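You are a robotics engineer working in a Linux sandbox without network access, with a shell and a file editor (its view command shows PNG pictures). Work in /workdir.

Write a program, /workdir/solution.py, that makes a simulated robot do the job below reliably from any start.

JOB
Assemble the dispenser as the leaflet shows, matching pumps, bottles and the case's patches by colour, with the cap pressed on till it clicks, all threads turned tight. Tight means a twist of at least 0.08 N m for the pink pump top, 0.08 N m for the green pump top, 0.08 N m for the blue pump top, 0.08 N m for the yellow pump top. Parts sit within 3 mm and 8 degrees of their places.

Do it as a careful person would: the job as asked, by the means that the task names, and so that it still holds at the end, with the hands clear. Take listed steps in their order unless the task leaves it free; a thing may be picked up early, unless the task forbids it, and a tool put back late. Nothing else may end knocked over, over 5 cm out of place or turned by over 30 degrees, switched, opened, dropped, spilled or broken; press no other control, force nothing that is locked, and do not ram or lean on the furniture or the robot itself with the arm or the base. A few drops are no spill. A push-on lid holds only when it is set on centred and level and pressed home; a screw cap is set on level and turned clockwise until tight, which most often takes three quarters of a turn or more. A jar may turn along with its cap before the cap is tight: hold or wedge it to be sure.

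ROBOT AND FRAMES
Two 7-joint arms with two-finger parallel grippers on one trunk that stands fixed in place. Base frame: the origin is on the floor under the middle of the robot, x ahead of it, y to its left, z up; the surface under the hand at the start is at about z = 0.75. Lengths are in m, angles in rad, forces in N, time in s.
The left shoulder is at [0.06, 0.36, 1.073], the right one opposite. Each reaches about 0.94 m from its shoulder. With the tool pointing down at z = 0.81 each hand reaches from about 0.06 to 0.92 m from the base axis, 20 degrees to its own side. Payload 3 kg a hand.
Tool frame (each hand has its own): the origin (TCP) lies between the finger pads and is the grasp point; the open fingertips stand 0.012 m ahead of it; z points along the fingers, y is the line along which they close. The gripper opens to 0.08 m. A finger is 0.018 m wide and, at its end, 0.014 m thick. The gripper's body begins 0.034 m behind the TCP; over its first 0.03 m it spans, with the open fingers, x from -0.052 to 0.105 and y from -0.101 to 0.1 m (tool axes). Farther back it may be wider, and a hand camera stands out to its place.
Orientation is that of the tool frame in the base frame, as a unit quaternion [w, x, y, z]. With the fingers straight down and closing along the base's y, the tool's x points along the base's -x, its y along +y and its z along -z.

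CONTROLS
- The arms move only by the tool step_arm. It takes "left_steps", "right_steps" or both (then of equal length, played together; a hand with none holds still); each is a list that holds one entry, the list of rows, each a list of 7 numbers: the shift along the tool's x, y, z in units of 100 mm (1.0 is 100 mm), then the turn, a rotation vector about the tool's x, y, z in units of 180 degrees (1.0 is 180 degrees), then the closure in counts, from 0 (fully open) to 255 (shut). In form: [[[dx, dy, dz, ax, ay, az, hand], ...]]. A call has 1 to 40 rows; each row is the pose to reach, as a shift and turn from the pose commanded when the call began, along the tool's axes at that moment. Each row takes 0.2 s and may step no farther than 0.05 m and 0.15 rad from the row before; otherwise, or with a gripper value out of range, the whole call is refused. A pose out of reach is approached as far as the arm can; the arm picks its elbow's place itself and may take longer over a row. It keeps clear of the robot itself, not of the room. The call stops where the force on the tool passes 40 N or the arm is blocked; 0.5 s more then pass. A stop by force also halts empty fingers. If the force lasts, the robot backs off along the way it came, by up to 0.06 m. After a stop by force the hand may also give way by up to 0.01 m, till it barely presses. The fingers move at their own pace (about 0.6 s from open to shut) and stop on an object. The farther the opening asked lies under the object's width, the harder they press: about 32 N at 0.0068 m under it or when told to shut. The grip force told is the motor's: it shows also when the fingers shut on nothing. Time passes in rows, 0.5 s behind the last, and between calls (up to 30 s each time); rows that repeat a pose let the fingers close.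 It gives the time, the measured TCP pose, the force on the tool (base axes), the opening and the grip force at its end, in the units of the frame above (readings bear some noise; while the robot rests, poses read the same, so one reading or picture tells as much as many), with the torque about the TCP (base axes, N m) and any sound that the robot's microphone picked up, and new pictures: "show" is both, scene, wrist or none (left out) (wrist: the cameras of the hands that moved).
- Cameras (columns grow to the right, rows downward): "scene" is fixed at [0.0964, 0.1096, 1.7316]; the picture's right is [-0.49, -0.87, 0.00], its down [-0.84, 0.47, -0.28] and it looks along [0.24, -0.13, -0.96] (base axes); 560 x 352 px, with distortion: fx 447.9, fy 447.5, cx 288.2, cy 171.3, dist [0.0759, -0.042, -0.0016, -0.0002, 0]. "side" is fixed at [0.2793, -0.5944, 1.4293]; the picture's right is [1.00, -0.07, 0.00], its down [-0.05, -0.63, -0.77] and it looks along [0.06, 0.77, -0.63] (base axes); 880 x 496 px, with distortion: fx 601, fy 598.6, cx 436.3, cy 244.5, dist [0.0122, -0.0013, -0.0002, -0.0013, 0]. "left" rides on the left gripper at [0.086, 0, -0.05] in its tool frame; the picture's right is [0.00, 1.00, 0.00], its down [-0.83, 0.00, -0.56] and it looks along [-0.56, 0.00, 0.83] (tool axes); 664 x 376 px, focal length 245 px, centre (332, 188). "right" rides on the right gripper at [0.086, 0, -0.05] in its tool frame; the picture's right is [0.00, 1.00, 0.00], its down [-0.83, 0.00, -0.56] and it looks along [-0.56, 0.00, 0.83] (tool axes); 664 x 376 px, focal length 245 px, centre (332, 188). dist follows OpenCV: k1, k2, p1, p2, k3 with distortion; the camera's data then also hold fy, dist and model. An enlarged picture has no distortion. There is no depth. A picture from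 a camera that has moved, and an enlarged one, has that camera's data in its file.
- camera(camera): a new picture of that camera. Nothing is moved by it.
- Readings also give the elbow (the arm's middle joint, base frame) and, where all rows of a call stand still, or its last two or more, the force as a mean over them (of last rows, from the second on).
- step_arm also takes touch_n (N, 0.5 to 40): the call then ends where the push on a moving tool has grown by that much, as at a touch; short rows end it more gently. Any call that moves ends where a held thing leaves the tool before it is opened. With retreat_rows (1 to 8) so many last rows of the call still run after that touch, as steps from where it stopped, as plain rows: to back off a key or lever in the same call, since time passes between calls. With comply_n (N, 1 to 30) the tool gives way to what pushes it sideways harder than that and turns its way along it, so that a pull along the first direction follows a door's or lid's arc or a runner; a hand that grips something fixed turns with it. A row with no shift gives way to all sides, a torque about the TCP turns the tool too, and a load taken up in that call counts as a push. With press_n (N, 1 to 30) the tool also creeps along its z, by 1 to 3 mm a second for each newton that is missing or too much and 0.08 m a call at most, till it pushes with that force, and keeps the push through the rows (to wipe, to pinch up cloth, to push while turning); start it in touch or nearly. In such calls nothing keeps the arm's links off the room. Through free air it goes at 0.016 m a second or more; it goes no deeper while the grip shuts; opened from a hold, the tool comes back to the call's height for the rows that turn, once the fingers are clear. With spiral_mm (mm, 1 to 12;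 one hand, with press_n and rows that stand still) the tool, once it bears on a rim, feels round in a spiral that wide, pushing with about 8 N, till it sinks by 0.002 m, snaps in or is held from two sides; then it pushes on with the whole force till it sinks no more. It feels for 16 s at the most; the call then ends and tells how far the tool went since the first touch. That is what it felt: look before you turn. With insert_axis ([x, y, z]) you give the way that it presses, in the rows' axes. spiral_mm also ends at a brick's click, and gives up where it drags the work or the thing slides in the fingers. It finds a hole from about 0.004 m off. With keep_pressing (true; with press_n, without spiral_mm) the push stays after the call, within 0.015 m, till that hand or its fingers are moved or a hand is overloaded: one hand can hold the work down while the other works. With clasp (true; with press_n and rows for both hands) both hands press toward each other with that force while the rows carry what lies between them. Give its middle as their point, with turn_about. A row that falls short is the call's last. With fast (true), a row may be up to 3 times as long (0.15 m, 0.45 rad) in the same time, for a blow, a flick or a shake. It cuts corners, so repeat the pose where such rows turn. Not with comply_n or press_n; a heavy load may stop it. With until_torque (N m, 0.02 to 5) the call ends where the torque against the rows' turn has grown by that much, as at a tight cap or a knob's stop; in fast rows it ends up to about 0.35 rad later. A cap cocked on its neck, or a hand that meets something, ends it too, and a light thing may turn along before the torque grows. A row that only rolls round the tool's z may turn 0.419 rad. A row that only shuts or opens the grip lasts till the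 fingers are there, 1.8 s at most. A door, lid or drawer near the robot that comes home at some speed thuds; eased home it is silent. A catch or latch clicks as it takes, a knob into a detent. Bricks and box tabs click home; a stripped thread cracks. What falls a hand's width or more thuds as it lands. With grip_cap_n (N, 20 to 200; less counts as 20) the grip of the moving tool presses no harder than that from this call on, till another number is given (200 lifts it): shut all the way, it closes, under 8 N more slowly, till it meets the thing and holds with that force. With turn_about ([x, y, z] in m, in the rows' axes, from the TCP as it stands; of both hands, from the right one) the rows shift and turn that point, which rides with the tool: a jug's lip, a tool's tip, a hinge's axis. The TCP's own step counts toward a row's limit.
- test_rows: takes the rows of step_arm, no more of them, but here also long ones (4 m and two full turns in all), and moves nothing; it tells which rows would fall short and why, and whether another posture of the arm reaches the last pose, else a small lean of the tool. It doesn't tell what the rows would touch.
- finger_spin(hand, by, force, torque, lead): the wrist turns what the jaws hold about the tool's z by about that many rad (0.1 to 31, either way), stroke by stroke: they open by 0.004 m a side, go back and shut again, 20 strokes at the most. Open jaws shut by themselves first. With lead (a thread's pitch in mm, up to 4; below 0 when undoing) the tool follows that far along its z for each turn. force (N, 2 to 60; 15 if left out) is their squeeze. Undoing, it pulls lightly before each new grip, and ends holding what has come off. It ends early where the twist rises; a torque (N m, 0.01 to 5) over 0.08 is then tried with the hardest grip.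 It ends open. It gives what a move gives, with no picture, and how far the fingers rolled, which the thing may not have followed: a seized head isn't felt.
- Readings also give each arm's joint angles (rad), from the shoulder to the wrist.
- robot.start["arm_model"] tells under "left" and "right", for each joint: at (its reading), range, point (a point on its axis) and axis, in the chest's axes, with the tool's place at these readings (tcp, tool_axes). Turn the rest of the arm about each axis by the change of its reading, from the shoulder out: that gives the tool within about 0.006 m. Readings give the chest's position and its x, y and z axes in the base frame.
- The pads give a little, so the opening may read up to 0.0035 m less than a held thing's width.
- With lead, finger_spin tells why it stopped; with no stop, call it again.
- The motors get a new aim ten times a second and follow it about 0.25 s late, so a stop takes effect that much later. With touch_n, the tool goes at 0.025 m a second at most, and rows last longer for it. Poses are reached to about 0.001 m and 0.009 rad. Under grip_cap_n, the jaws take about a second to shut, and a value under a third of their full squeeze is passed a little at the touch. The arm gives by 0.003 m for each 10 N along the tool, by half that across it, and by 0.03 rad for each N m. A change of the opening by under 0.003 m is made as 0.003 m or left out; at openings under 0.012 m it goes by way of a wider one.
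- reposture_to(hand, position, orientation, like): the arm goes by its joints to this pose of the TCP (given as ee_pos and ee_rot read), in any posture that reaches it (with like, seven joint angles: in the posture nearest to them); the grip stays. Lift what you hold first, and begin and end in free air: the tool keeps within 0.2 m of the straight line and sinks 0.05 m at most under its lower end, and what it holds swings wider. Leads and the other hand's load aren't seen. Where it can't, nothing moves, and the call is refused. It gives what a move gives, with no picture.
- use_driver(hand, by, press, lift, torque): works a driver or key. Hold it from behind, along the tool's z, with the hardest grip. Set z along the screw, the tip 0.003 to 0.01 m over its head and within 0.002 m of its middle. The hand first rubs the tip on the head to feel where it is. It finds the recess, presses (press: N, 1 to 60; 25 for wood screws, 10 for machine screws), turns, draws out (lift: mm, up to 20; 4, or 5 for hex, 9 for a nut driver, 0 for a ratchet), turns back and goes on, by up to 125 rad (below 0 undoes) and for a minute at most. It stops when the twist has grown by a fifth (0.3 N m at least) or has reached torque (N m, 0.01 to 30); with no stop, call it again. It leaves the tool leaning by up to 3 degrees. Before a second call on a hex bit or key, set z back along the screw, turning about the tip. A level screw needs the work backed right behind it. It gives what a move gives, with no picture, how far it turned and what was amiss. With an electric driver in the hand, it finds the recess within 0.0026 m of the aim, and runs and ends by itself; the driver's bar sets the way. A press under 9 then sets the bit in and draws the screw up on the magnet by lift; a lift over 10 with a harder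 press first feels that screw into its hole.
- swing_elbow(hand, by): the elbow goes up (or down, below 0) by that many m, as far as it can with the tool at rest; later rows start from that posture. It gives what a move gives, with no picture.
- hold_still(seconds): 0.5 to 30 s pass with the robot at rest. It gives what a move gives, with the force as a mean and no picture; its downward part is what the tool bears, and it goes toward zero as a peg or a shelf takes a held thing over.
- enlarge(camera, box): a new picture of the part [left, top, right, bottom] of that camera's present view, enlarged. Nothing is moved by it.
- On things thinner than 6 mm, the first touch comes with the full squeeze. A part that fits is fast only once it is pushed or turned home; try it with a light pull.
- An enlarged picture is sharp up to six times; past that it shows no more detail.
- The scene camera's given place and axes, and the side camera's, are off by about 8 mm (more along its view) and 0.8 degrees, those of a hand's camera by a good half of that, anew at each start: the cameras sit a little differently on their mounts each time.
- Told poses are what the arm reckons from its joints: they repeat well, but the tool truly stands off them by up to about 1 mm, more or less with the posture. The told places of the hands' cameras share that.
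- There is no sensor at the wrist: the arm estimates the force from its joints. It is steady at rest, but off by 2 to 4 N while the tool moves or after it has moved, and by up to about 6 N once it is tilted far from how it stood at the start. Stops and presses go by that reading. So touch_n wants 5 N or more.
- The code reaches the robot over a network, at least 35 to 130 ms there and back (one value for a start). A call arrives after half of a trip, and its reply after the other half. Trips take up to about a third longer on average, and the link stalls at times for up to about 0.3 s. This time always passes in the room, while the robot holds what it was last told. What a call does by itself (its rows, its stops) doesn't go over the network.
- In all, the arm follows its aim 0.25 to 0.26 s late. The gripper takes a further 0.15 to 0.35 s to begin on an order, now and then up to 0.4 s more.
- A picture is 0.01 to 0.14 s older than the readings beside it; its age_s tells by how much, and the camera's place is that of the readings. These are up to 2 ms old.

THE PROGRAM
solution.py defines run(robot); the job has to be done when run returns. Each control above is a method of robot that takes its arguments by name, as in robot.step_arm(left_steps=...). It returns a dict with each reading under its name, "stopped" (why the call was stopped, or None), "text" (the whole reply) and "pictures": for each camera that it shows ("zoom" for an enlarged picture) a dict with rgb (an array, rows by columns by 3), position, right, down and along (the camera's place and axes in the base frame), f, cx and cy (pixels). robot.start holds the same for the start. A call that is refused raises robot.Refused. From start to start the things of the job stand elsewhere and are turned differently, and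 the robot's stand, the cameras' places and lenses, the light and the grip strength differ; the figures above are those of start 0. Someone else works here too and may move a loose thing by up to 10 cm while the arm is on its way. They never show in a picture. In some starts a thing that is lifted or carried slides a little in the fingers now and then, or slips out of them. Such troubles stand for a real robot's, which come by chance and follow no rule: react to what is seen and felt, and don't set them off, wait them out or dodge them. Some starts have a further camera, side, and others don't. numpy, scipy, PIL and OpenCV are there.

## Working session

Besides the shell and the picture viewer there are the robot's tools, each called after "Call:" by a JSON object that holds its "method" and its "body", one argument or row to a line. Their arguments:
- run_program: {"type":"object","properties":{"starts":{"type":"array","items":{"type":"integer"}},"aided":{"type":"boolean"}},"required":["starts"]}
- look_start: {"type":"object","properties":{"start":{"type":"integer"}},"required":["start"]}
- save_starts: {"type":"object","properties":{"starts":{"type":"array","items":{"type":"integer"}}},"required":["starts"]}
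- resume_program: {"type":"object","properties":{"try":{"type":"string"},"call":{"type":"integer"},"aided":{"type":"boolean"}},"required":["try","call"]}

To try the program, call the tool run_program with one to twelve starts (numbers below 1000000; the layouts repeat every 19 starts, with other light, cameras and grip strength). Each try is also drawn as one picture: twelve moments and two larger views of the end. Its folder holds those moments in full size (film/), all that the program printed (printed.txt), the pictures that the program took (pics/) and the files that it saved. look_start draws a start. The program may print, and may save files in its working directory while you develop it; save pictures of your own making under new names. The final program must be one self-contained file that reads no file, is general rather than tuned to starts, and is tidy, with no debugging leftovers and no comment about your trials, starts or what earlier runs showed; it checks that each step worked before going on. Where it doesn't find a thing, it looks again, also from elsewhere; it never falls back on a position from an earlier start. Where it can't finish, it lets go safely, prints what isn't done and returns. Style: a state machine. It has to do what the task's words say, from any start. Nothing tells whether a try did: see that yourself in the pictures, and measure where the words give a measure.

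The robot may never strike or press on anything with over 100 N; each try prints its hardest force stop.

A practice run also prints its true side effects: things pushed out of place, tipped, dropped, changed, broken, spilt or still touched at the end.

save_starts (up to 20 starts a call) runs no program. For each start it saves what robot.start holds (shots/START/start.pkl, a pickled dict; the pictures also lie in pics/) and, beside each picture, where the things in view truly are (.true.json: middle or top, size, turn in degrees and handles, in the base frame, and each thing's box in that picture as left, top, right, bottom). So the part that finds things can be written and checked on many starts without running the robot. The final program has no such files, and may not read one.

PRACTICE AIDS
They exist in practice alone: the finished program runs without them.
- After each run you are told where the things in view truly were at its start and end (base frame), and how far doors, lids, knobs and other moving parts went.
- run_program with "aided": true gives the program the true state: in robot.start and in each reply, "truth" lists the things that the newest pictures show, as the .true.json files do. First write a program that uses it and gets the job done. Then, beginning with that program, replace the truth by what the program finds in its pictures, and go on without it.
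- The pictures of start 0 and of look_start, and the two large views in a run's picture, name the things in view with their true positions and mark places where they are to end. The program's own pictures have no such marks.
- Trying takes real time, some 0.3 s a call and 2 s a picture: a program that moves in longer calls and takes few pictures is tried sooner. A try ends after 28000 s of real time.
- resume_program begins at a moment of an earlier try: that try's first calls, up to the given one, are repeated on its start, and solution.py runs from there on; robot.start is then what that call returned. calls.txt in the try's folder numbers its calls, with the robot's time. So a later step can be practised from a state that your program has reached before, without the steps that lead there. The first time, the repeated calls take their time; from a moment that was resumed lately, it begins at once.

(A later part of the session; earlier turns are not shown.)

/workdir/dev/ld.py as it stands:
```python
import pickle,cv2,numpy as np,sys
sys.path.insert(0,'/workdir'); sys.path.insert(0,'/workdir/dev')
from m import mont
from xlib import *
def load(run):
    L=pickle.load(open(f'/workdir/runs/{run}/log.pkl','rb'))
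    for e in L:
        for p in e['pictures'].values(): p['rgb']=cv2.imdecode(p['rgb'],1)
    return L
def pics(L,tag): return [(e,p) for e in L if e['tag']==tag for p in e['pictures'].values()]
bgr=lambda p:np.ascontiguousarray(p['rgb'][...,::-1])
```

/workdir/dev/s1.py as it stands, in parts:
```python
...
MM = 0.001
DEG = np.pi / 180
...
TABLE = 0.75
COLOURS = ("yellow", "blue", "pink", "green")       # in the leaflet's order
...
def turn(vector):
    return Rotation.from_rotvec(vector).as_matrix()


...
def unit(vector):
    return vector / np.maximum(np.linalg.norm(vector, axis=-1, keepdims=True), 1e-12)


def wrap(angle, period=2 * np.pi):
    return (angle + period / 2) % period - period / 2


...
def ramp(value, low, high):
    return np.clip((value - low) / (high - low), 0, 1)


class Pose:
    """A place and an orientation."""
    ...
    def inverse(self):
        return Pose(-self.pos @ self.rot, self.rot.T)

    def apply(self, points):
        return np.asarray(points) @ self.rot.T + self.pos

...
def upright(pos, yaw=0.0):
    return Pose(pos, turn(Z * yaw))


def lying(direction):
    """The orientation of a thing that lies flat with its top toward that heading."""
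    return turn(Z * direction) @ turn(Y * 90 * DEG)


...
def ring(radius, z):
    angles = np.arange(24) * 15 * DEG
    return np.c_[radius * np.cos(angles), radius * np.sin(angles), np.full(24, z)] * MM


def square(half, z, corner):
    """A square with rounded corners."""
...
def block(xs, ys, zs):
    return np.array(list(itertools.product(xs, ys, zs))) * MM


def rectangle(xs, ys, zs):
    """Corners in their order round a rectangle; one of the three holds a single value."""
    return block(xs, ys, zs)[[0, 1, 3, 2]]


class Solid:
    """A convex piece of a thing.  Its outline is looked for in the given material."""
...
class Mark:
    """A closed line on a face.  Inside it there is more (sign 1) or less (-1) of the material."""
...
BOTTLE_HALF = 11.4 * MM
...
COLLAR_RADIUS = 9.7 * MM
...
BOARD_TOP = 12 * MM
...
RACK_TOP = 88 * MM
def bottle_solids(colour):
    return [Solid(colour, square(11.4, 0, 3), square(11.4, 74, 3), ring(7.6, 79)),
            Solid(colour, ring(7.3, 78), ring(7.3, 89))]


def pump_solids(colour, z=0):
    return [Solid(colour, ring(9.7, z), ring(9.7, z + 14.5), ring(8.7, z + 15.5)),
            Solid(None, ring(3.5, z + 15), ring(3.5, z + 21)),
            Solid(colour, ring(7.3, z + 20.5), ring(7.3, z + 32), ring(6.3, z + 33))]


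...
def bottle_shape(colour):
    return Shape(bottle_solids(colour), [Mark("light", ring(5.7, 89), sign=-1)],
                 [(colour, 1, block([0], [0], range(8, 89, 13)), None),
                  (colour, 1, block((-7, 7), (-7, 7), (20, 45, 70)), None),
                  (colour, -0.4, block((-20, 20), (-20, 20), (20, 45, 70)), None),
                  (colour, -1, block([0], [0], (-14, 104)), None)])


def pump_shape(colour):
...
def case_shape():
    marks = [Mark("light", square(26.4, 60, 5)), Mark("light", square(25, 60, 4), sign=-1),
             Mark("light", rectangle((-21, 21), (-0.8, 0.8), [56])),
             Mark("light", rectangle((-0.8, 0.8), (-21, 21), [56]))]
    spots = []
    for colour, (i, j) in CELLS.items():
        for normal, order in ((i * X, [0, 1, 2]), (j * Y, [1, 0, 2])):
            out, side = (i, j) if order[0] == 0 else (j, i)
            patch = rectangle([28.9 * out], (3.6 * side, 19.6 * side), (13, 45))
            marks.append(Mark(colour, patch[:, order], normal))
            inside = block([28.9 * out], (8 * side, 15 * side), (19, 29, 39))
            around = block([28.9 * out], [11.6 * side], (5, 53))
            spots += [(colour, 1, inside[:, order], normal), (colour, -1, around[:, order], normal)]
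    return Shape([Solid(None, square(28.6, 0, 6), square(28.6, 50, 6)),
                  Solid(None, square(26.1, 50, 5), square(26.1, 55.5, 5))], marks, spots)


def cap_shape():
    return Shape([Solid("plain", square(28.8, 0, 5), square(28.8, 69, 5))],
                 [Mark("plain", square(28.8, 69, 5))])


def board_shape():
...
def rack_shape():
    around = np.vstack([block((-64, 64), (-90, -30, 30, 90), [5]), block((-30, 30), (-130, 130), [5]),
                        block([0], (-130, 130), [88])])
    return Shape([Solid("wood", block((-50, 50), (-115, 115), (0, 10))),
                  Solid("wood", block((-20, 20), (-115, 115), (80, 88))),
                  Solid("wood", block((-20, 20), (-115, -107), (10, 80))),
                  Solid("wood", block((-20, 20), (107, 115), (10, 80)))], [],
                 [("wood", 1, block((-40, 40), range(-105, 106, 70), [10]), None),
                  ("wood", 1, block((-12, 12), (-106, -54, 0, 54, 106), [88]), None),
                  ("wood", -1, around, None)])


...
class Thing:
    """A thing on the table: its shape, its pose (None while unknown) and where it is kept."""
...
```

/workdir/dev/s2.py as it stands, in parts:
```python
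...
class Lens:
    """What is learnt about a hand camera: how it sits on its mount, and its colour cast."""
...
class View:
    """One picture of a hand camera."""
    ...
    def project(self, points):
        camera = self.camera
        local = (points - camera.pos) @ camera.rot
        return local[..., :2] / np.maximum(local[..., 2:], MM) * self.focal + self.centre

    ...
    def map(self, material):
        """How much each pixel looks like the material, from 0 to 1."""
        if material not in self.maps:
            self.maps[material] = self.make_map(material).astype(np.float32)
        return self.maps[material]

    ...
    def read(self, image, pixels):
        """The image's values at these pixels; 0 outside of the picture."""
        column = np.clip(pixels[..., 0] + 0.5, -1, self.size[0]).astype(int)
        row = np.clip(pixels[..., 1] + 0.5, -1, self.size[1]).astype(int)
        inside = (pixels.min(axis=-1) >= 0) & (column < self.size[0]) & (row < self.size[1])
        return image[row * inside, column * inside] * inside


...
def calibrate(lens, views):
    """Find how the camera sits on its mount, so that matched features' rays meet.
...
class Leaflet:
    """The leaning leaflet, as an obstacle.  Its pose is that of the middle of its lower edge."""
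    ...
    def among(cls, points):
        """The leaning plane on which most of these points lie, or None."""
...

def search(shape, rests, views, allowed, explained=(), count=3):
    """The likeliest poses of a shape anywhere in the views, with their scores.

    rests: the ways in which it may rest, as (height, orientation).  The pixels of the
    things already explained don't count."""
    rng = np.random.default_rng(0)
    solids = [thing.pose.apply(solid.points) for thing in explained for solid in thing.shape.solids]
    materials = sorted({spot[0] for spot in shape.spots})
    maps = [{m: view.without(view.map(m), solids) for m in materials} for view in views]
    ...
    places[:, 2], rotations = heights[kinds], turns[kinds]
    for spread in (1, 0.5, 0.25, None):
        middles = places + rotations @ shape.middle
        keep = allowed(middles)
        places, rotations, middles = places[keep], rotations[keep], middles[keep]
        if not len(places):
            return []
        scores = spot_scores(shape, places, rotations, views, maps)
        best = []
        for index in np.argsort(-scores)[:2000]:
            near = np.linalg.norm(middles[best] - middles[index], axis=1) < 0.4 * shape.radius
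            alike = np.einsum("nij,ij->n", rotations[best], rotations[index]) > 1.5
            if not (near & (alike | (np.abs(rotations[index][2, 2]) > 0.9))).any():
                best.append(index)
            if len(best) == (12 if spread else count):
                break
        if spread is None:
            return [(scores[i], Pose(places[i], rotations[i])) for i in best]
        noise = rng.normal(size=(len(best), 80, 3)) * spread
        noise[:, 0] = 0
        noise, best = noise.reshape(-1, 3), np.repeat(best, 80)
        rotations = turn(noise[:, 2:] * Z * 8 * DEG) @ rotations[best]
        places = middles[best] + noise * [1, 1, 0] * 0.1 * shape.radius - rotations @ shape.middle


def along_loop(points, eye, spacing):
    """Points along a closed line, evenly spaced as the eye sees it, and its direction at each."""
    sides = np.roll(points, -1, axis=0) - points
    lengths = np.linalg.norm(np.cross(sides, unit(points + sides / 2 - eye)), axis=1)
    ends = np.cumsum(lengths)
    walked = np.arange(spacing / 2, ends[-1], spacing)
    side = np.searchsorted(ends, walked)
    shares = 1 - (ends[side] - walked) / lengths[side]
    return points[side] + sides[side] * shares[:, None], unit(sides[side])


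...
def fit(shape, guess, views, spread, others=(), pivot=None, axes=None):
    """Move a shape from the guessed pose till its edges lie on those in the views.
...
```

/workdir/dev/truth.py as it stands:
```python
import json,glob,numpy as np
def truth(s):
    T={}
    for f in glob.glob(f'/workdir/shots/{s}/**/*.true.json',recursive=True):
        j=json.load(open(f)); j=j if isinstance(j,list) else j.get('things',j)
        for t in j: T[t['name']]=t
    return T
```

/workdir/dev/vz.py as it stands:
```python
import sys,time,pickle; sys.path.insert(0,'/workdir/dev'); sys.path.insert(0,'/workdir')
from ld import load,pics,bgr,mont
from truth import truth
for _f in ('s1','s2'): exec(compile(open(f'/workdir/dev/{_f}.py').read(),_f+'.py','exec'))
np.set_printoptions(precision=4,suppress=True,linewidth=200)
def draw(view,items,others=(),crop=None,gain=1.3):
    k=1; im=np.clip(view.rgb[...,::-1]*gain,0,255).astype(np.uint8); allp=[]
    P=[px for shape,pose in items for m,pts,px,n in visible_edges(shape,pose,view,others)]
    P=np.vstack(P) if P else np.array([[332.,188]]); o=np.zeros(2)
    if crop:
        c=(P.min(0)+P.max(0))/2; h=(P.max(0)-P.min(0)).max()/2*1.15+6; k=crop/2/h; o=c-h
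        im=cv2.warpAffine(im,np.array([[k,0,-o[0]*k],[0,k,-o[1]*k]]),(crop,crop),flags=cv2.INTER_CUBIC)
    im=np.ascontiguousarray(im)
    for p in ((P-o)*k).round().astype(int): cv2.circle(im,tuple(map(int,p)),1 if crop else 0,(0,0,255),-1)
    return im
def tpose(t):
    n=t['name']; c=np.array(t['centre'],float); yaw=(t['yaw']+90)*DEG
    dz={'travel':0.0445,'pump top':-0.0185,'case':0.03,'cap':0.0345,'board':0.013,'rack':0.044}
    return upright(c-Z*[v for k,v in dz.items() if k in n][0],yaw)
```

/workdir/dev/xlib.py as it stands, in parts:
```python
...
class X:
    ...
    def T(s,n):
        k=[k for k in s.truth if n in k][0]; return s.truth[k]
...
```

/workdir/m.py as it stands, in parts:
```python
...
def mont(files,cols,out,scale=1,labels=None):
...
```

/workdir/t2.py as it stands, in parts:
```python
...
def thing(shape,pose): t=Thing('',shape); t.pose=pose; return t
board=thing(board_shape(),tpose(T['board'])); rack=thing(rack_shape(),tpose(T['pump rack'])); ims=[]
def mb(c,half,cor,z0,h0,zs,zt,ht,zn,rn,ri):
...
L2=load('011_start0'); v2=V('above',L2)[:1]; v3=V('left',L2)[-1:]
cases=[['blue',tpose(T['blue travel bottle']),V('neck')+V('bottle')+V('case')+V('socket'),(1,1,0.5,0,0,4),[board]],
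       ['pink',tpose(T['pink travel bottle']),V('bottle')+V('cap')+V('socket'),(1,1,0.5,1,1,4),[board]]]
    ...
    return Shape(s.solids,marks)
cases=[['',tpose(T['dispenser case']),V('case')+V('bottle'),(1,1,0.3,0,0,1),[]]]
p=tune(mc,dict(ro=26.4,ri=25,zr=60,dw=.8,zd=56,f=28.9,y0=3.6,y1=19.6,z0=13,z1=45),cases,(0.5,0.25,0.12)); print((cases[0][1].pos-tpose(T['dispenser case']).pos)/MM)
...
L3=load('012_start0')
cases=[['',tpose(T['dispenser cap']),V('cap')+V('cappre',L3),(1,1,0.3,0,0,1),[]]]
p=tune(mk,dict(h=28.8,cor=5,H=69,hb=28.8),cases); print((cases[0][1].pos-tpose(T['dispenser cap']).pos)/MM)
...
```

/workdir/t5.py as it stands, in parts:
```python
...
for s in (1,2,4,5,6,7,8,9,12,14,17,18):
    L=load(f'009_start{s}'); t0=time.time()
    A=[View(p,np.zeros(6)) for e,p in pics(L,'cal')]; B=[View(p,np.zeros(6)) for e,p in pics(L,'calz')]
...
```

View /workdir/v1.png

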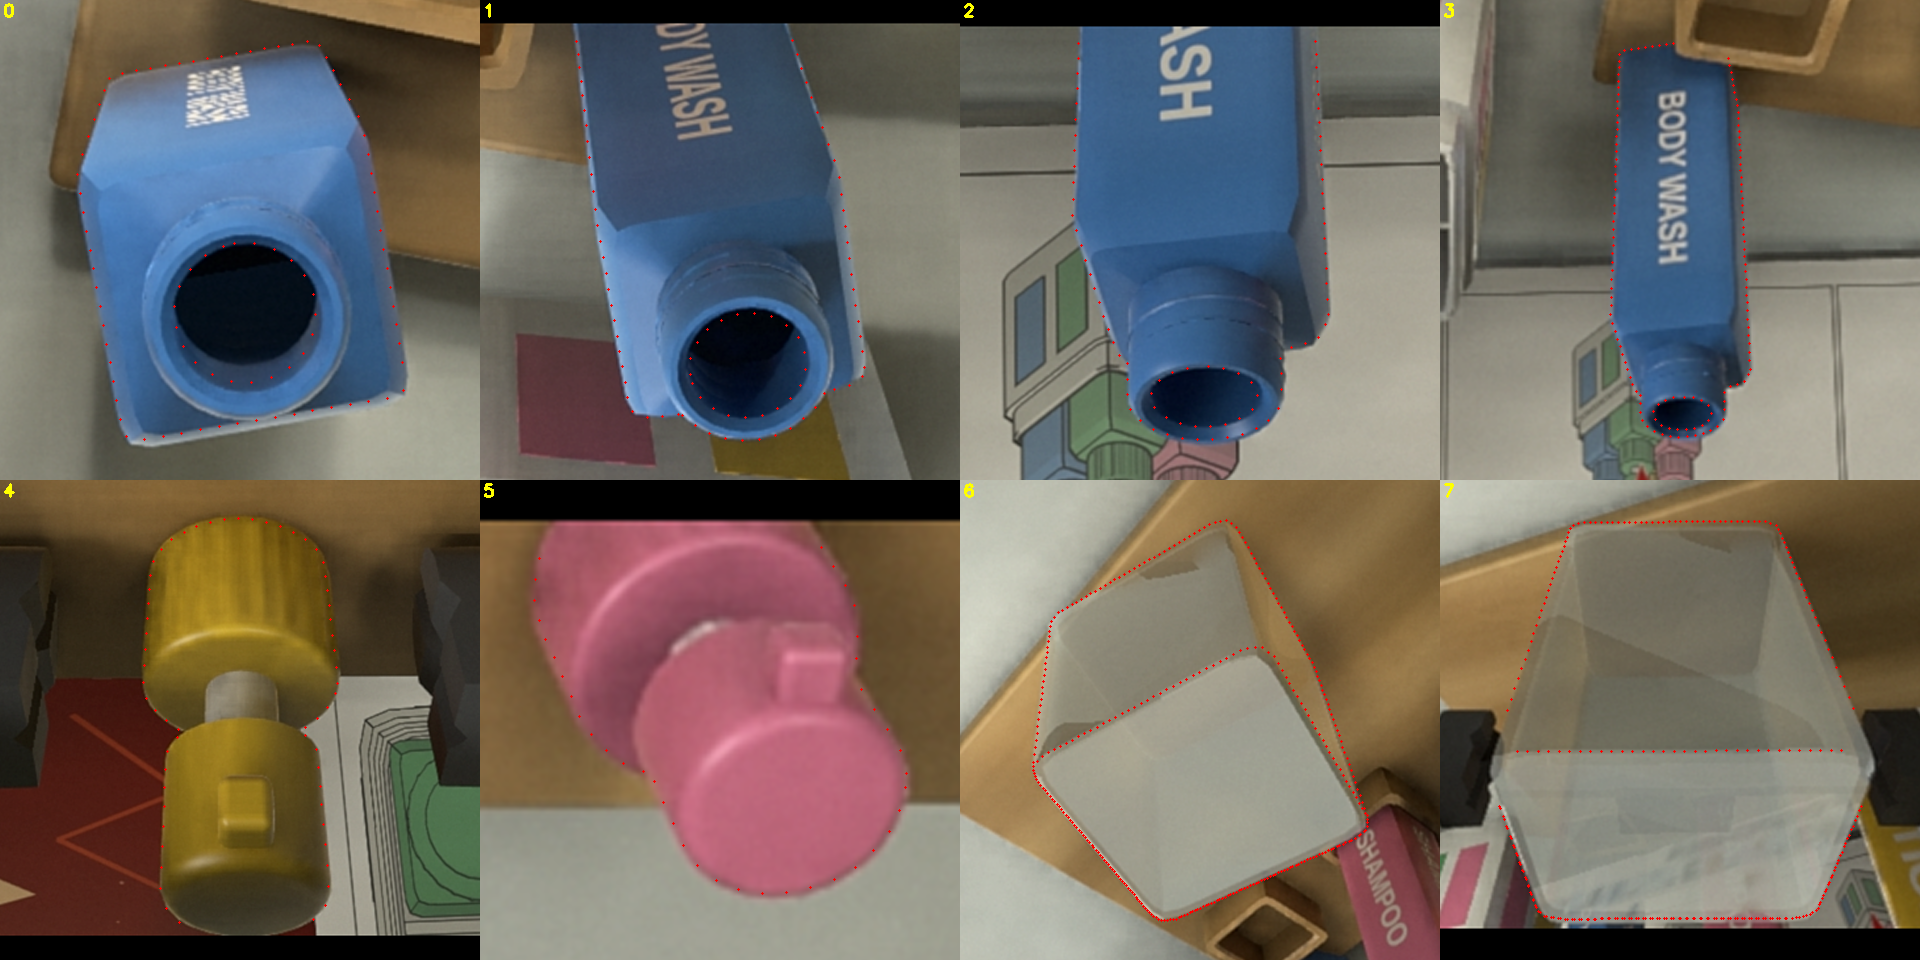

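```bash
cd /workdir; python - <<'E'
s=open('dev/s1.py').read()
s=s.replace('''    return [Solid(colour, square(11.4, 0, 3), square(11.4, 74, 3), ring(7.6, 79)),
            Solid(colour, ring(7.3, 78), ring(7.3, 89))]''','''    return [Solid(colour, square(8.3, 0, 1.2), square(11.4, 2.8, 1.2), square(11.4, 73.6, 1.2),
                  square(10.5, 76.3, 1.2), ring(7.5, 80.3)),
            Solid(colour, ring(7.5, 78), ring(7.5, 89))]''')
s=s.replace('''    return [Solid(colour, ring(9.7, z), ring(9.7, z + 14.5), ring(8.7, z + 15.5)),
            Solid(None, ring(3.5, z + 15), ring(3.5, z + 21)),
            Solid(colour, ring(7.3, z + 20.5), ring(7.3, z + 32), ring(6.3, z + 33))]''','''    return [Solid(colour, ring(9.1, z), ring(9.7, z + 0.6), ring(9.7, z + 13.6), ring(8.7, z + 14.6)),
            Solid(None, ring(3.5, z + 14), ring(3.5, z + 21)),
            Solid(colour, ring(7.1, z + 20.7), ring(7.1, z + 32), ring(6, z + 33.1))]''')
s=s.replace("ring(5.7, 89)","ring(5.4, 89)")
s=s.replace("square(26.4, 60, 5)","square(26.6, 60, 5)").replace("(-0.8, 0.8)","(-0.9, 0.9)").replace("rectangle([28.9 * out], (3.6 * side, 19.6 * side), (13, 45))","rectangle([29.2 * out], (3.6 * side, 19.4 * side), (12.8, 44.4))").replace("[28.9 * out]","[29.2 * out]")
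s=s.replace('''square(28.8, 0, 5), square(28.8, 69, 5))],
                 [Mark("plain", square(28.8, 69, 5))])''','''square(28.9, 0, 4.5), square(28.9, 69, 4.5))],
                 [Mark("plain", square(28.9, 69, 4.5))])''')
s=s.replace("block((-20, 20), (-115, 115), (80, 88))","block((-20, 20), (-108, 108), (82, 88))").replace("(-115, -107), (10, 80)","(-108, -102), (10, 82)").replace("(107, 115), (10, 80)","(102, 108), (10, 82)").replace("(-106, -54, 0, 54, 106)","(-100, -54, 0, 54, 100)")
open('dev/s1.py','w').write(s)
s=open('dev/s2.py').read()
a=s.index("def along_loop")
s=s[:a]+'''def outline_scores(shape, places, rotations, views):
    """How well a box's upper and lower edges match edges in the pictures at each of these poses."""
    half, height = shape.points[:, 0].max(), shape.points[:, 2].max()
    sides = [turn(Z * k * 90 * DEG) for k in range(4)]
    points = np.array([side @ [half, along * half, z] for side in sides
                       for along, z in ((-0.6, height), (0, height), (0.6, height), (-0.4, 0), (0.4, 0))])
    tangents = np.repeat([side @ Y for side in sides], 5, axis=0)
    gained, possible = np.zeros((2, len(places)))
    for view in views:
        plain = cv2.GaussianBlur(view.map("plain"), (0, 0), 0.8)
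        right, down = (cv2.Sobel(plain, -1, *order) / 2 for order in ((1, 0), (0, 1)))
        slopes = [np.linalg.norm(right * np.sin(a) - down * np.cos(a), axis=2) for a in np.arange(8) * np.pi / 8]
        slack = np.ones([2 * int(3 * MM * view.focal / (view.told.pos[2] - TABLE)) + 1] * 2)
        edges = [ramp(cv2.GaussianBlur(slopes[k] - 1.5 * slopes[k - 4], (0, 0), 1.2), 0, 0.07) for k in range(8)]
        edges = np.array([cv2.dilate(edge, slack) for edge in edges])
        for chunk in np.array_split(np.arange(len(places)), len(places) // 5000 + 1):
            world = places[chunk, None] + np.einsum("nij,kj->nki", rotations[chunk], points)
            pixels = view.project(world)
            along = view.project(world + np.einsum("nij,kj->nki", rotations[chunk], tangents * MM)) - pixels
            kind = np.rint(np.arctan2(along[..., 1], along[..., 0]) * 8 / np.pi).astype(int) % 8
            column, row = np.moveaxis(np.clip(pixels + 0.5, 0, view.size - 1).astype(int), 2, 0)
            seen = view.read(view.map("open"), pixels)
            gained[chunk] += (edges[kind, row, column] * seen).sum(axis=1)
            possible[chunk] += seen.sum(axis=1)
    return gained / np.maximum(possible, 0.5 * possible.max() + 1e-9)


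'''+s[a:]
s=s.replace('''        best = []
        for index in np.argsort(-scores)[:2000]:
            near = np.linalg.norm(middles[best] - middles[index], axis=1) < 0.4 * shape.radius
            alike = np.einsum("nij,ij->n", rotations[best], rotations[index]) > 1.5
            if not (near & (alike | (np.abs(rotations[index][2, 2]) > 0.9))).any():
                best.append(index)
            if len(best) == (12 if spread else count):
                break
''','''        best = distinct(scores, middles, rotations[:, :, 2], 0.4 * shape.radius, 12 if spread else count)
''').replace('''def search(shape''','''def distinct(scores, middles, axes, distance, count):
    """The numbers of the best scores, leaving out those that are much the same as a better one."""
    best = []
    for index in np.argsort(-scores)[:3000]:
        near = np.linalg.norm(middles[best] - middles[index], axis=1) < distance
        if not (near & (axes[best] @ axes[index] > 0.5)).any():
            best.append(index)
        if len(best) == count:
            break
    return best


def search(shape''')
open('dev/s2.py','w').write(s)
E
cat > dev/s3.py <<'E'


# ----------------------------------------------------------------------------- the table

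class Table:
    """What is known about the things on the table, and the ways to find them in pictures."""

    def __init__(self):
        self.leaflet = None
        self.board = Thing("board", board_shape())
        self.rack = Thing("rack", rack_shape())
        self.case = Thing("case", case_shape())
        self.cap = Thing("cap", cap_shape())
        self.bottles = {colour: Thing(colour + " bottle", bottle_shape(colour)) for colour in COLOURS}
        self.pumps = {colour: Thing(colour + " pump", pump_shape(colour)) for colour in COLOURS}

    def things(self, *but):
        """The things whose poses are known."""
        every = [self.board, self.rack, self.case, self.cap, *self.bottles.values(), *self.pumps.values()]
        return [thing for thing in every if thing.pose is not None and thing not in but]

    def opaque(self, *but):
        return self.things(self.cap, *but)

    def allowed(self, middles):
        """Where a thing of the job may be: near the board and not inside of the leaflet."""
        near = np.linalg.norm(middles - (self.board.pose or Pose([0.5, 0, TABLE])).pos, axis=1) < 0.65
        return near if self.leaflet is None else near & (self.leaflet.height(middles) < 0.03)

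    def off_board(self, points):
        """The level vectors from the board's nearest point to these points."""
        local = self.board.pose.inverse().apply(points) * [1, 1, 0]
        half = self.board.shape.points.max(axis=0)
        return (local - np.clip(local, -half, half)) @ self.board.pose.rot.T

    def best_fit(self, thing, candidates, views, spread):
        """Fit each (score, pose) and give the best as (score, quality, pose)."""
        results = [(0, 0, None)]
        for score, pose in candidates:
            pose, quality = fit(thing.shape, pose, views, spread(pose), self.opaque(thing),
                                pose.apply(thing.shape.middle))
            results.append((score, quality, pose))
        return max(results, key=lambda result: result[0] + result[1])

    def find_stand(self, thing, views):
        """Find the board or the rack, with its front toward the robot."""
        rests = [(TABLE, turn(Z * yaw)) for yaw in np.arange(-80, 81, 10) * DEG]
        others = [self.board] if thing is self.rack else []
        candidates = search(thing.shape, rests, views, self.allowed, others, 2)
        return self.best_fit(thing, candidates, views, lambda pose: (8, 8, 0.5, 0, 0, 4))

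    def find_case(self, views):
        rests = [(TABLE + z, turn(Z * yaw)) for yaw in np.arange(0, 360, 10) * DEG for z in (0, 0, BOARD_TOP)]
        candidates = search(self.case.shape, rests, views, self.allowed)
        return self.best_fit(self.case, candidates, views, lambda pose: (3, 3, 1, 0, 0, 6))

    def find_bottle(self, thing, views):
        rests = []
        for z in (TABLE, TABLE + BOARD_TOP):
            rests += [(z, np.eye(3))] * 6 + [(z + BOTTLE_HALF, lying(way)) for way in np.arange(0, 360, 15) * DEG]
        candidates = []
        for score, pose in search(thing.shape, rests, views, self.allowed, count=2):
            yaws = (0, 30, 60) if pose.tilt < 1 else (0,)
            candidates += [(score, pose @ upright((0, 0, 0), yaw * DEG)) for yaw in yaws]
        return self.best_fit(thing, candidates, views,
                             lambda pose: (3, 3, 3, 2, 2, 12) if pose.tilt < 1 else (4, 4, 3, 5, 5, 6))

    def find_pump(self, thing, views, explained):
        rests = [(TABLE + RACK_TOP, np.eye(3))] * 16
        for z in (TABLE, TABLE + BOARD_TOP):
            rests += [(z + COLLAR_RADIUS, lying(way)) for way in np.arange(0, 360, 15) * DEG]
        candidates = search(thing.shape, rests, views, self.allowed, explained)
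        return self.best_fit(thing, candidates, views,
                             lambda pose: (3, 3, 1, 1, 1, 0) if pose.tilt < 1 else (4, 4, 3, 6, 6, 10))

    def find_cap(self, views):
        """The cap has no colour of its own, so try its outline all over the table."""
        grid = self.board.pose.apply(block(range(-220, 160, 5), range(-400, 300, 5), [0]))
        grid = grid[self.allowed(grid + X * 0.05)]
        for thing in self.opaque(self.board):
            local = thing.pose.inverse().apply(grid)
            inside = np.clip(local, thing.shape.points.min(axis=0), thing.shape.points.max(axis=0))
            grid = grid[np.linalg.norm(local - inside, axis=1) > 0.02]
        outward = self.off_board(grid)
        gap = np.linalg.norm(outward, axis=1, keepdims=True)
        slope = (gap < 0.04) * BOARD_TOP / (gap + 0.035)
        places = np.tile(grid + Z * slope * 0.035, (9, 1))
        rotations = np.vstack([turn(np.cross(Z, unit(outward)) * slope) @ turn(Z * yaw)
                               for yaw in np.arange(0, 90, 10) * DEG])
        scores = outline_scores(self.cap.shape, places, rotations, views)
        best = distinct(scores, places, rotations[:, :, 2], 0.015, 6)
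        return self.best_fit(self.cap, [(scores[i], Pose(places[i], rotations[i])) for i in best], views,
                             lambda pose: (4, 4, 2, 4, 4, 5))
E
sed -i "s/('s1','s2')/('s1','s2','s3')/" dev/vz.py
cat > t1.py <<'E'
from dev.vz import *
ims=[]
for s in map(int,sys.argv[1:]):
    L=load(f'009_start{s}'); T=truth(s); lens=Lens(); t0=time.time()
    for e in L:
        for t in e['truth'] or []: T[t['name']]=t
    V=lambda tag:[View(p,lens,0.08) for e,p in pics(L,tag)]
    ov=V('over'); full=ov+V('cal'); views=full+V('calz'); tb=Table()
    r=tb.find_stand(tb.board,ov); pts=calibrate(lens,views); tb.leaflet=lf=Leaflet.among(pts)
    t=T.get('dispenser leaflet'); out=[]
    if t: 
        g=upright(t['centre'],(t['yaw']+90)*DEG)@Pose(-X*0.0965); out.append('leaf %s %.0f hw %.0f'%(((lf.pose.pos-g.pos)[:2]/MM).round(),wrap(lf.pose.yaw-g.yaw)/DEG,lf.half_width/MM))
    out.append('ovboard %.2f %.2f %s'%(r[0],r[1],((r[2].pos-T['bottle board']['centre'])[:2]/MM).round()))
    def rep(th,r,name,per):
        th.pose=r[2]; t=T[name]; c=th.middle; d=(c-t['centre'])/MM
        out.append('%s %.2f %.2f %s y%.0f t%.0f'%(th.name[:3]+th.name[-3:],r[0],r[1],d.round(1).tolist(),wrap(th.pose.yaw-(t['yaw']+90)*DEG,per*DEG)/DEG if t['tilt']<45 and per>1 else 0,th.pose.tilt/DEG-t['tilt']))
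    rep(tb.board,tb.find_stand(tb.board,views),'bottle board',360); rep(tb.rack,tb.find_stand(tb.rack,views),'pump rack',360); rep(tb.case,tb.find_case(views),'dispenser case',360)
    for c in COLOURS: rep(tb.bottles[c],tb.find_bottle(tb.bottles[c],views),c+' travel bottle',90)
    for c in COLOURS: rep(tb.pumps[c],tb.find_pump(tb.pumps[c],views,[tb.bottles[c],tb.case]),c+' pump top',1)
    t1=time.time(); rep(tb.cap,tb.find_cap(full),'dispenser cap',90)
    print(s,'%.0fs %.0fs'%(t1-t0,time.time()-t1),' | '.join(out),flush=True)
    ims.append(draw(full[1],[(t.shape,t.pose) for t in tb.things()]))
mont(ims,3,'v1.png')
E
export OMP_NUM_THREADS=1 OPENBLAS_NUM_THREADS=1; (python t1.py 1 2 4 5 6 7 > o1.txt 2>&1 &  python t1.py 8 9 12 14 17 18 > o2.txt 2>&1; wait); cat o1.txt o2.txt
```

```text
1 31s 8s leaf [-12.   5.] -1 hw 216 | ovboard 0.85 0.63 [5. 3.] | boaard 0.83 0.62 [0.5, 0.3, -1.0] y0 t0 | racack 0.75 0.67 [1.2, -1.2, 1.1] y0 t0 | casase 0.74 0.60 [0.5, 0.4, -1.9] y-0 t0 | yeltle 0.72 0.64 [0.4, 0.8, -1.1] y-1 t2 | blutle 0.89 0.77 [-0.0, 0.3, 0.1] y0 t0 | pintle 0.89 0.81 [0.0, -0.1, 0.5] y1 t0 | gretle 0.87 0.88 [2.0, 1.9, -2.1] y0 t2 | yelump 0.87 0.75 [0.7, -0.5, 1.5] y0 t1 | bluump 0.99 0.87 [0.5, -0.5, 1.6] y0 t1 | pinump 0.92 0.82 [0.8, -0.3, 1.7] y0 t0 | greump 0.85 0.73 [0.7, 0.0, 2.3] y0 t1 | capcap 0.75 0.77 [-0.2, 0.4, -0.5] y0 t1
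2 27s 6s leaf [-17.  13.] 2 hw 216 | ovboard 0.82 0.68 [2. 2.] | boaard 0.79 0.61 [0.4, 0.1, -2.1] y-0 t0 | racack 0.82 0.79 [1.5, -0.4, -0.4] y0 t0 | casase 0.82 0.68 [0.3, 0.4, -3.2] y-0 t0 | yeltle 0.76 0.75 [0.5, -0.2, -1.7] y-1 t0 | blutle 0.89 0.81 [0.3, -0.4, -1.3] y1 t0 | pintle 0.86 0.86 [-0.0, -0.6, -0.7] y-0 t0 | gretle 0.72 0.69 [-0.0, -0.5, -1.2] y0 t0 | yelump 0.89 0.79 [0.9, 1.0, 0.1] y0 t0 | bluump 0.94 0.86 [0.9, 0.7, -0.3] y0 t1 | pinump 0.92 0.81 [1.3, 0.3, -0.2] y0 t1 | greump 0.94 0.78 [1.8, 1.3, -0.0] y0 t1 | capcap 0.87 0.83 [1.1, -0.5, -1.4] y0 t1
4 29s 6s leaf [-19.  47.] 1 hw 247 | ovboard 0.95 0.65 [-2.  6.] | boaard 0.84 0.62 [-0.2, 0.3, -1.3] y-0 t0 | racack 0.83 0.82 [0.0, -0.5, 0.4] y-0 t0 | casase 0.75 0.65 [-0.3, 0.5, -2.4] y-0 t0 | yeltle 0.74 0.68 [-0.5, -0.1, -0.9] y0 t1 | blutle 0.91 0.81 [-0.7, 0.0, -0.5] y0 t0 | pintle 0.86 0.83 [-0.2, -0.0, 0.0] y-2 t0 | gretle 0.78 0.84 [-0.6, 0.4, -0.4] y0 t0 | yelump 0.93 0.82 [-0.2, 0.7, 1.3] y0 t0 | bluump 0.96 0.91 [-0.1, 0.4, 0.6] y0 t1 | pinump 0.93 0.85 [-0.2, 0.1, 0.8] y0 t0 | greump 0.97 0.79 [0.4, -0.0, 1.2] y0 t1 | capcap 0.86 0.82 [-0.6, -0.2, -0.8] y0 t0
5 29s 7s leaf [-11. -22.] 0 hw 215 | ovboard 0.79 0.44 [ 329. -549.] | boaard 0.76 0.64 [0.2, 0.5, -0.4] y-1 t0 | racack 0.82 0.77 [0.0, -1.7, 1.5] y0 t0 | casase 0.78 0.69 [-0.2, -0.9, -2.0] y0 t0 | yeltle 0.79 0.80 [0.0, -0.4, 0.3] y-2 t0 | blutle 0.87 0.83 [-0.5, 0.1, 0.1] y-1 t0 | pintle 0.86 0.87 [0.4, -0.5, 0.9] y-1 t0 | gretle 0.90 0.90 [-0.0, -0.7, -0.2] y0 t1 | yelump 0.82 0.78 [-0.2, -1.0, 1.6] y0 t0 | bluump 0.95 0.93 [-0.1, -1.1, 1.5] y0 t0 | pinump 0.88 0.88 [-0.3, -1.6, 1.6] y0 t1 | greump 0.86 0.78 [-0.4, -1.7, 1.7] y0 t0 | capcap 0.88 0.76 [0.1, 0.5, -0.2] y0 t1
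6 31s 6s leaf [-16.   9.] 2 hw 220 | ovboard 0.91 0.49 [  8. 120.] | boaard 0.73 0.56 [0.9, 0.8, -1.2] y-0 t0 | racack 0.78 0.64 [1.0, -1.2, 0.1] y0 t0 | casase 0.81 0.74 [0.1, 0.4, -2.8] y-0 t0 | yeltle 0.76 0.74 [0.9, 1.5, -0.7] y-0 t2 | blutle 0.90 0.82 [0.6, 0.1, -0.6] y-0 t0 | pintle 0.80 0.80 [0.9, -0.2, 0.3] y1 t1 | gretle 0.91 0.89 [1.8, 0.1, -0.7] y0 t0 | yelump 0.77 0.73 [0.7, -0.5, 0.5] y0 t1 | bluump 0.96 0.86 [0.7, -0.1, 0.4] y0 t1 | pinump 0.91 0.83 [0.2, -0.7, 0.4] y0 t1 | greump 0.72 0.70 [0.1, 0.5, 0.8] y0 t0 | capcap 0.87 0.87 [1.0, 0.2, -0.7] y0 t0
7 31s 5s leaf [-16. -15.] -2 hw 215 | ovboard 0.90 0.62 [-4.  4.] | boaard 0.85 0.54 [-0.4, 0.4, -1.2] y-0 t0 | racack 0.79 0.66 [0.0, -0.3, 1.1] y0 t0 | casase 0.69 0.60 [0.0, 0.0, -2.1] y0 t0 | yeltle 0.74 0.68 [-1.1, 0.6, -0.3] y2 t1 | blutle 0.89 0.76 [0.0, 0.1, -0.8] y-1 t0 | pintle 0.89 0.80 [0.5, 0.8, 0.2] y0 t0 | gretle 0.84 0.75 [-0.4, -0.0, -1.0] y-0 t1 | yelump 0.77 0.73 [0.6, -0.7, 2.0] y0 t1 | bluump 0.93 0.85 [0.2, -1.3, 1.4] y0 t1 | pinump 0.87 0.83 [0.6, -0.3, 1.7] y0 t1 | greump 0.80 0.70 [0.5, 0.2, 2.0] y0 t1 | capcap 0.79 0.71 [0.4, -0.7, -0.0] y1 t1
8 26s 5s leaf [-17.   3.] 2 hw 227 | ovboard 0.80 0.57 [ 9. -1.] | boaard 0.84 0.55 [0.8, 0.2, -1.0] y-0 t0 | racack 0.69 0.75 [1.8, -1.3, 0.5] y-0 t0 | casase 0.83 0.70 [1.1, -0.0, -2.3] y0 t0 | yeltle 0.75 0.71 [0.6, 0.4, -0.7] y-0 t1 | blutle 0.85 0.78 [1.2, -0.0, -0.5] y0 t0 | pintle 0.81 0.83 [0.9, -0.3, 0.3] y0 t1 | gretle 0.83 0.85 [0.9, -0.2, -0.3] y0 t1 | yelump 0.76 0.69 [1.2, -0.9, 1.9] y0 t1 | bluump 0.91 0.85 [1.3, -1.0, 0.8] y0 t0 | pinump 0.90 0.81 [1.7, -1.1, 0.9] y0 t1 | greump 0.81 0.61 [1.9, -0.6, 1.5] y0 t1 | capcap 0.84 0.76 [1.2, -0.5, 0.1] y1 t1
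9 31s 5s leaf [-16.   1.] 2 hw 229 | ovboard 0.90 0.72 [-6.  3.] | boaard 0.78 0.67 [-0.2, 2.2, -0.5] y-0 t0 | racack 0.80 0.77 [1.3, 0.0, 0.3] y-0 t0 | casase 0.79 0.71 [0.3, 1.4, -2.2] y0 t0 | yeltle 0.71 0.71 [-0.8, 2.3, 0.1] y5 t1 | blutle 0.88 0.85 [-0.2, 1.9, -0.2] y1 t0 | pintle 0.89 0.86 [0.6, 1.3, 0.5] y-1 t0 | gretle 0.79 0.84 [-0.5, 1.7, 0.3] y1 t0 | yelump 0.86 0.77 [1.6, 0.4, 1.2] y0 t1 | bluump 0.95 0.89 [1.4, 0.2, 0.7] y0 t1 | pinump 0.94 0.86 [0.8, 0.2, 0.9] y0 t0 | greump 0.87 0.78 [1.6, 0.1, 0.9] y0 t1 | capcap 0.82 0.84 [0.2, 1.8, -0.2] y0 t1
12 31s 7s leaf [-17. 100.] 2 hw 294 | ovboard 0.87 0.60 [ 8. -5.] | boaard 0.89 0.60 [-0.6, 1.1, -1.4] y-0 t0 | racack 0.81 0.73 [-1.3, -0.2, 0.4] y0 t0 | casase 0.81 0.68 [-0.8, 0.6, -3.0] y-0 t0 | yeltle 0.74 0.69 [-0.9, 1.3, -1.4] y-1 t0 | blutle 0.88 0.80 [-0.7, 0.6, -1.2] y-0 t0 | pintle 0.83 0.85 [-0.7, 0.3, -0.4] y-0 t0 | gretle 0.89 0.88 [-0.6, 0.5, -1.5] y0 t1 | yelump 0.78 0.78 [-0.5, 0.9, 0.7] y0 t0 | bluump 0.96 0.91 [-0.2, -0.3, 0.5] y0 t0 | pinump 0.87 0.87 [-0.3, 0.8, 0.3] y0 t0 | greump 0.86 0.77 [-0.5, 1.0, 0.7] y0 t0 | capcap 0.56 0.43 [107.5, -61.3, -0.7] y27 t-9
14 35s 6s leaf [-11. -12.] 0 hw 210 | ovboard 1.00 0.55 [1. 6.] | boaard 0.88 0.60 [0.1, 0.2, -1.9] y-0 t0 | racack 0.78 0.82 [-0.6, -1.9, 0.1] y0 t0 | casase 0.73 0.59 [0.1, -0.5, -3.3] y-0 t0 | yeltle 0.76 0.68 [-1.2, -0.5, -1.1] y-2 t1 | blutle 0.88 0.81 [-0.3, -0.1, -1.3] y0 t0 | pintle 0.87 0.81 [-0.3, 0.3, -0.1] y-0 t1 | gretle 0.80 0.73 [-0.8, -0.2, -1.2] y-5 t1 | yelump 0.76 0.70 [0.0, -1.8, 0.8] y0 t1 | bluump 0.91 0.86 [-0.1, -1.0, -0.0] y0 t1 | pinump 0.92 0.83 [-0.5, -2.0, 0.1] y0 t0 | greump 0.84 0.64 [-0.0, -1.8, 0.5] y0 t0 | capcap 0.76 0.66 [-0.6, -0.8, -1.4] y1 t-0
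17 31s 6s leaf [-18.  -0.] 2 hw 230 | ovboard 0.94 0.67 [5. 2.] | boaard 0.83 0.65 [-0.7, 1.1, -0.5] y-1 t0 | racack 0.79 0.83 [-0.9, -0.1, 0.9] y-1 t0 | casase 0.70 0.68 [-0.3, 1.3, -2.0] y-1 t0 | yeltle 0.74 0.72 [-1.1, 1.1, 0.4] y1 t0 | blutle 0.90 0.86 [-0.6, 0.7, -0.0] y-1 t0 | pintle 0.88 0.87 [-0.5, 0.7, 0.7] y-1 t0 | gretle 0.86 0.86 [-0.5, 1.4, 0.4] y-1 t0 | yelump 0.85 0.80 [-0.3, 0.3, 1.1] y0 t0 | bluump 0.95 0.92 [-0.5, 0.2, 1.0] y0 t1 | pinump 0.91 0.89 [0.1, 0.3, 0.9] y0 t0 | greump 0.87 0.79 [-0.4, 0.2, 0.8] y0 t0 | capcap 0.84 0.81 [-0.4, 1.0, -1.0] y1 t0
18 30s 5s leaf [-15.  -3.] -2 hw 204 | ovboard 0.85 0.58 [0. 1.] | boaard 0.80 0.57 [0.7, -0.5, -1.4] y-1 t0 | racack 0.79 0.73 [0.6, -1.8, 0.9] y0 t0 | casase 0.82 0.65 [0.3, -1.1, -2.5] y-0 t0 | yeltle 0.78 0.66 [0.2, -0.4, -1.1] y-2 t1 | blutle 0.93 0.90 [1.4, -0.2, -0.8] y0 t0 | pintle 0.85 0.85 [0.7, -0.9, 0.4] y0 t1 | gretle 0.84 0.76 [1.4, -0.2, -1.0] y-5 t2 | yelump 0.82 0.77 [0.3, -1.5, 1.2] y0 t1 | bluump 0.94 0.90 [0.2, -1.6, 1.0] y0 t1 | pinump 0.88 0.84 [0.1, -1.4, 1.0] y0 t0 | greump 0.85 0.72 [0.4, -1.4, 1.2] y0 t0 | capcap 0.79 0.79 [0.9, -1.5, -0.6] y0 t0
```

```bash
cd /workdir; cat > t2.py <<'E'
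from dev.vz import *
ims=[]
for s in (12,7):
    L=load(f'009_start{s}'); T=truth(s); lens=Lens()
    for e in L:
        for t in e['truth'] or []: T[t['name']]=t
    V=lambda tag:[View(p,lens,0.08) for e,p in pics(L,tag)]
    ov=V('over'); full=ov+V('cal'); views=full+V('calz'); tb=Table(); pts=calibrate(lens,views); lf=Leaflet.among(pts)
    q=lf.pose.inverse().apply(pts); sel=(abs(q[:,0]-q[:,2]/lf.SLOPE)<0.012)&(q[:,2]>0.02)
    from scipy.optimize import least_squares
    r=least_squares(lambda a:q[sel,0]-a[0]-a[1]*q[sel,1]-a[2]*q[sel,2],[0,0,.7],loss='cauchy',f_scale=.001); print(r.x,np.degrees(np.arctan(1/r.x[2])),np.percentile(q[sel,1],[0,1,5,50,95,99,100]),q[sel,2].max())
    t=T['dispenser cap']; print(t); c=np.array(t['centre'])
    for v in full[:6]:
        u=v.project(c); ims.append(cv2.resize(cv2.getRectSubPix(np.clip(v.rgb[...,::-1]*1.4,0,255).astype(np.uint8),(110,110),tuple(map(float,u))),(330,330),interpolation=cv2.INTER_CUBIC))
mont(ims,6,'v1.png')
E
python t2.py
```

```text
[0.0139 0.0198 0.5903] 59.448277777560506 [-0.298  -0.2561 -0.179   0.0373  0.0944  0.3118  0.3176] 0.15419699456785552
{'name': 'dispenser cap', 'centre': [0.426, 0.372, 0.793], 'size': [0.058, 0.058, 0.069], 'yaw': 146.0, 'tilt': 14, 'foot_top_z': [0.75, 0.836]}
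[ 0.0114 -0.0273  0.5809] 59.84712538779917 [-0.1997 -0.1716 -0.1329  0.0452  0.1745  0.2127  0.2382] 0.17465699358915887
{'name': 'dispenser cap', 'centre': [0.248, 0.134, 0.793], 'size': [0.058, 0.058, 0.069], 'yaw': -31.0, 'tilt': 14, 'foot_top_z': [0.75, 0.837]}
```

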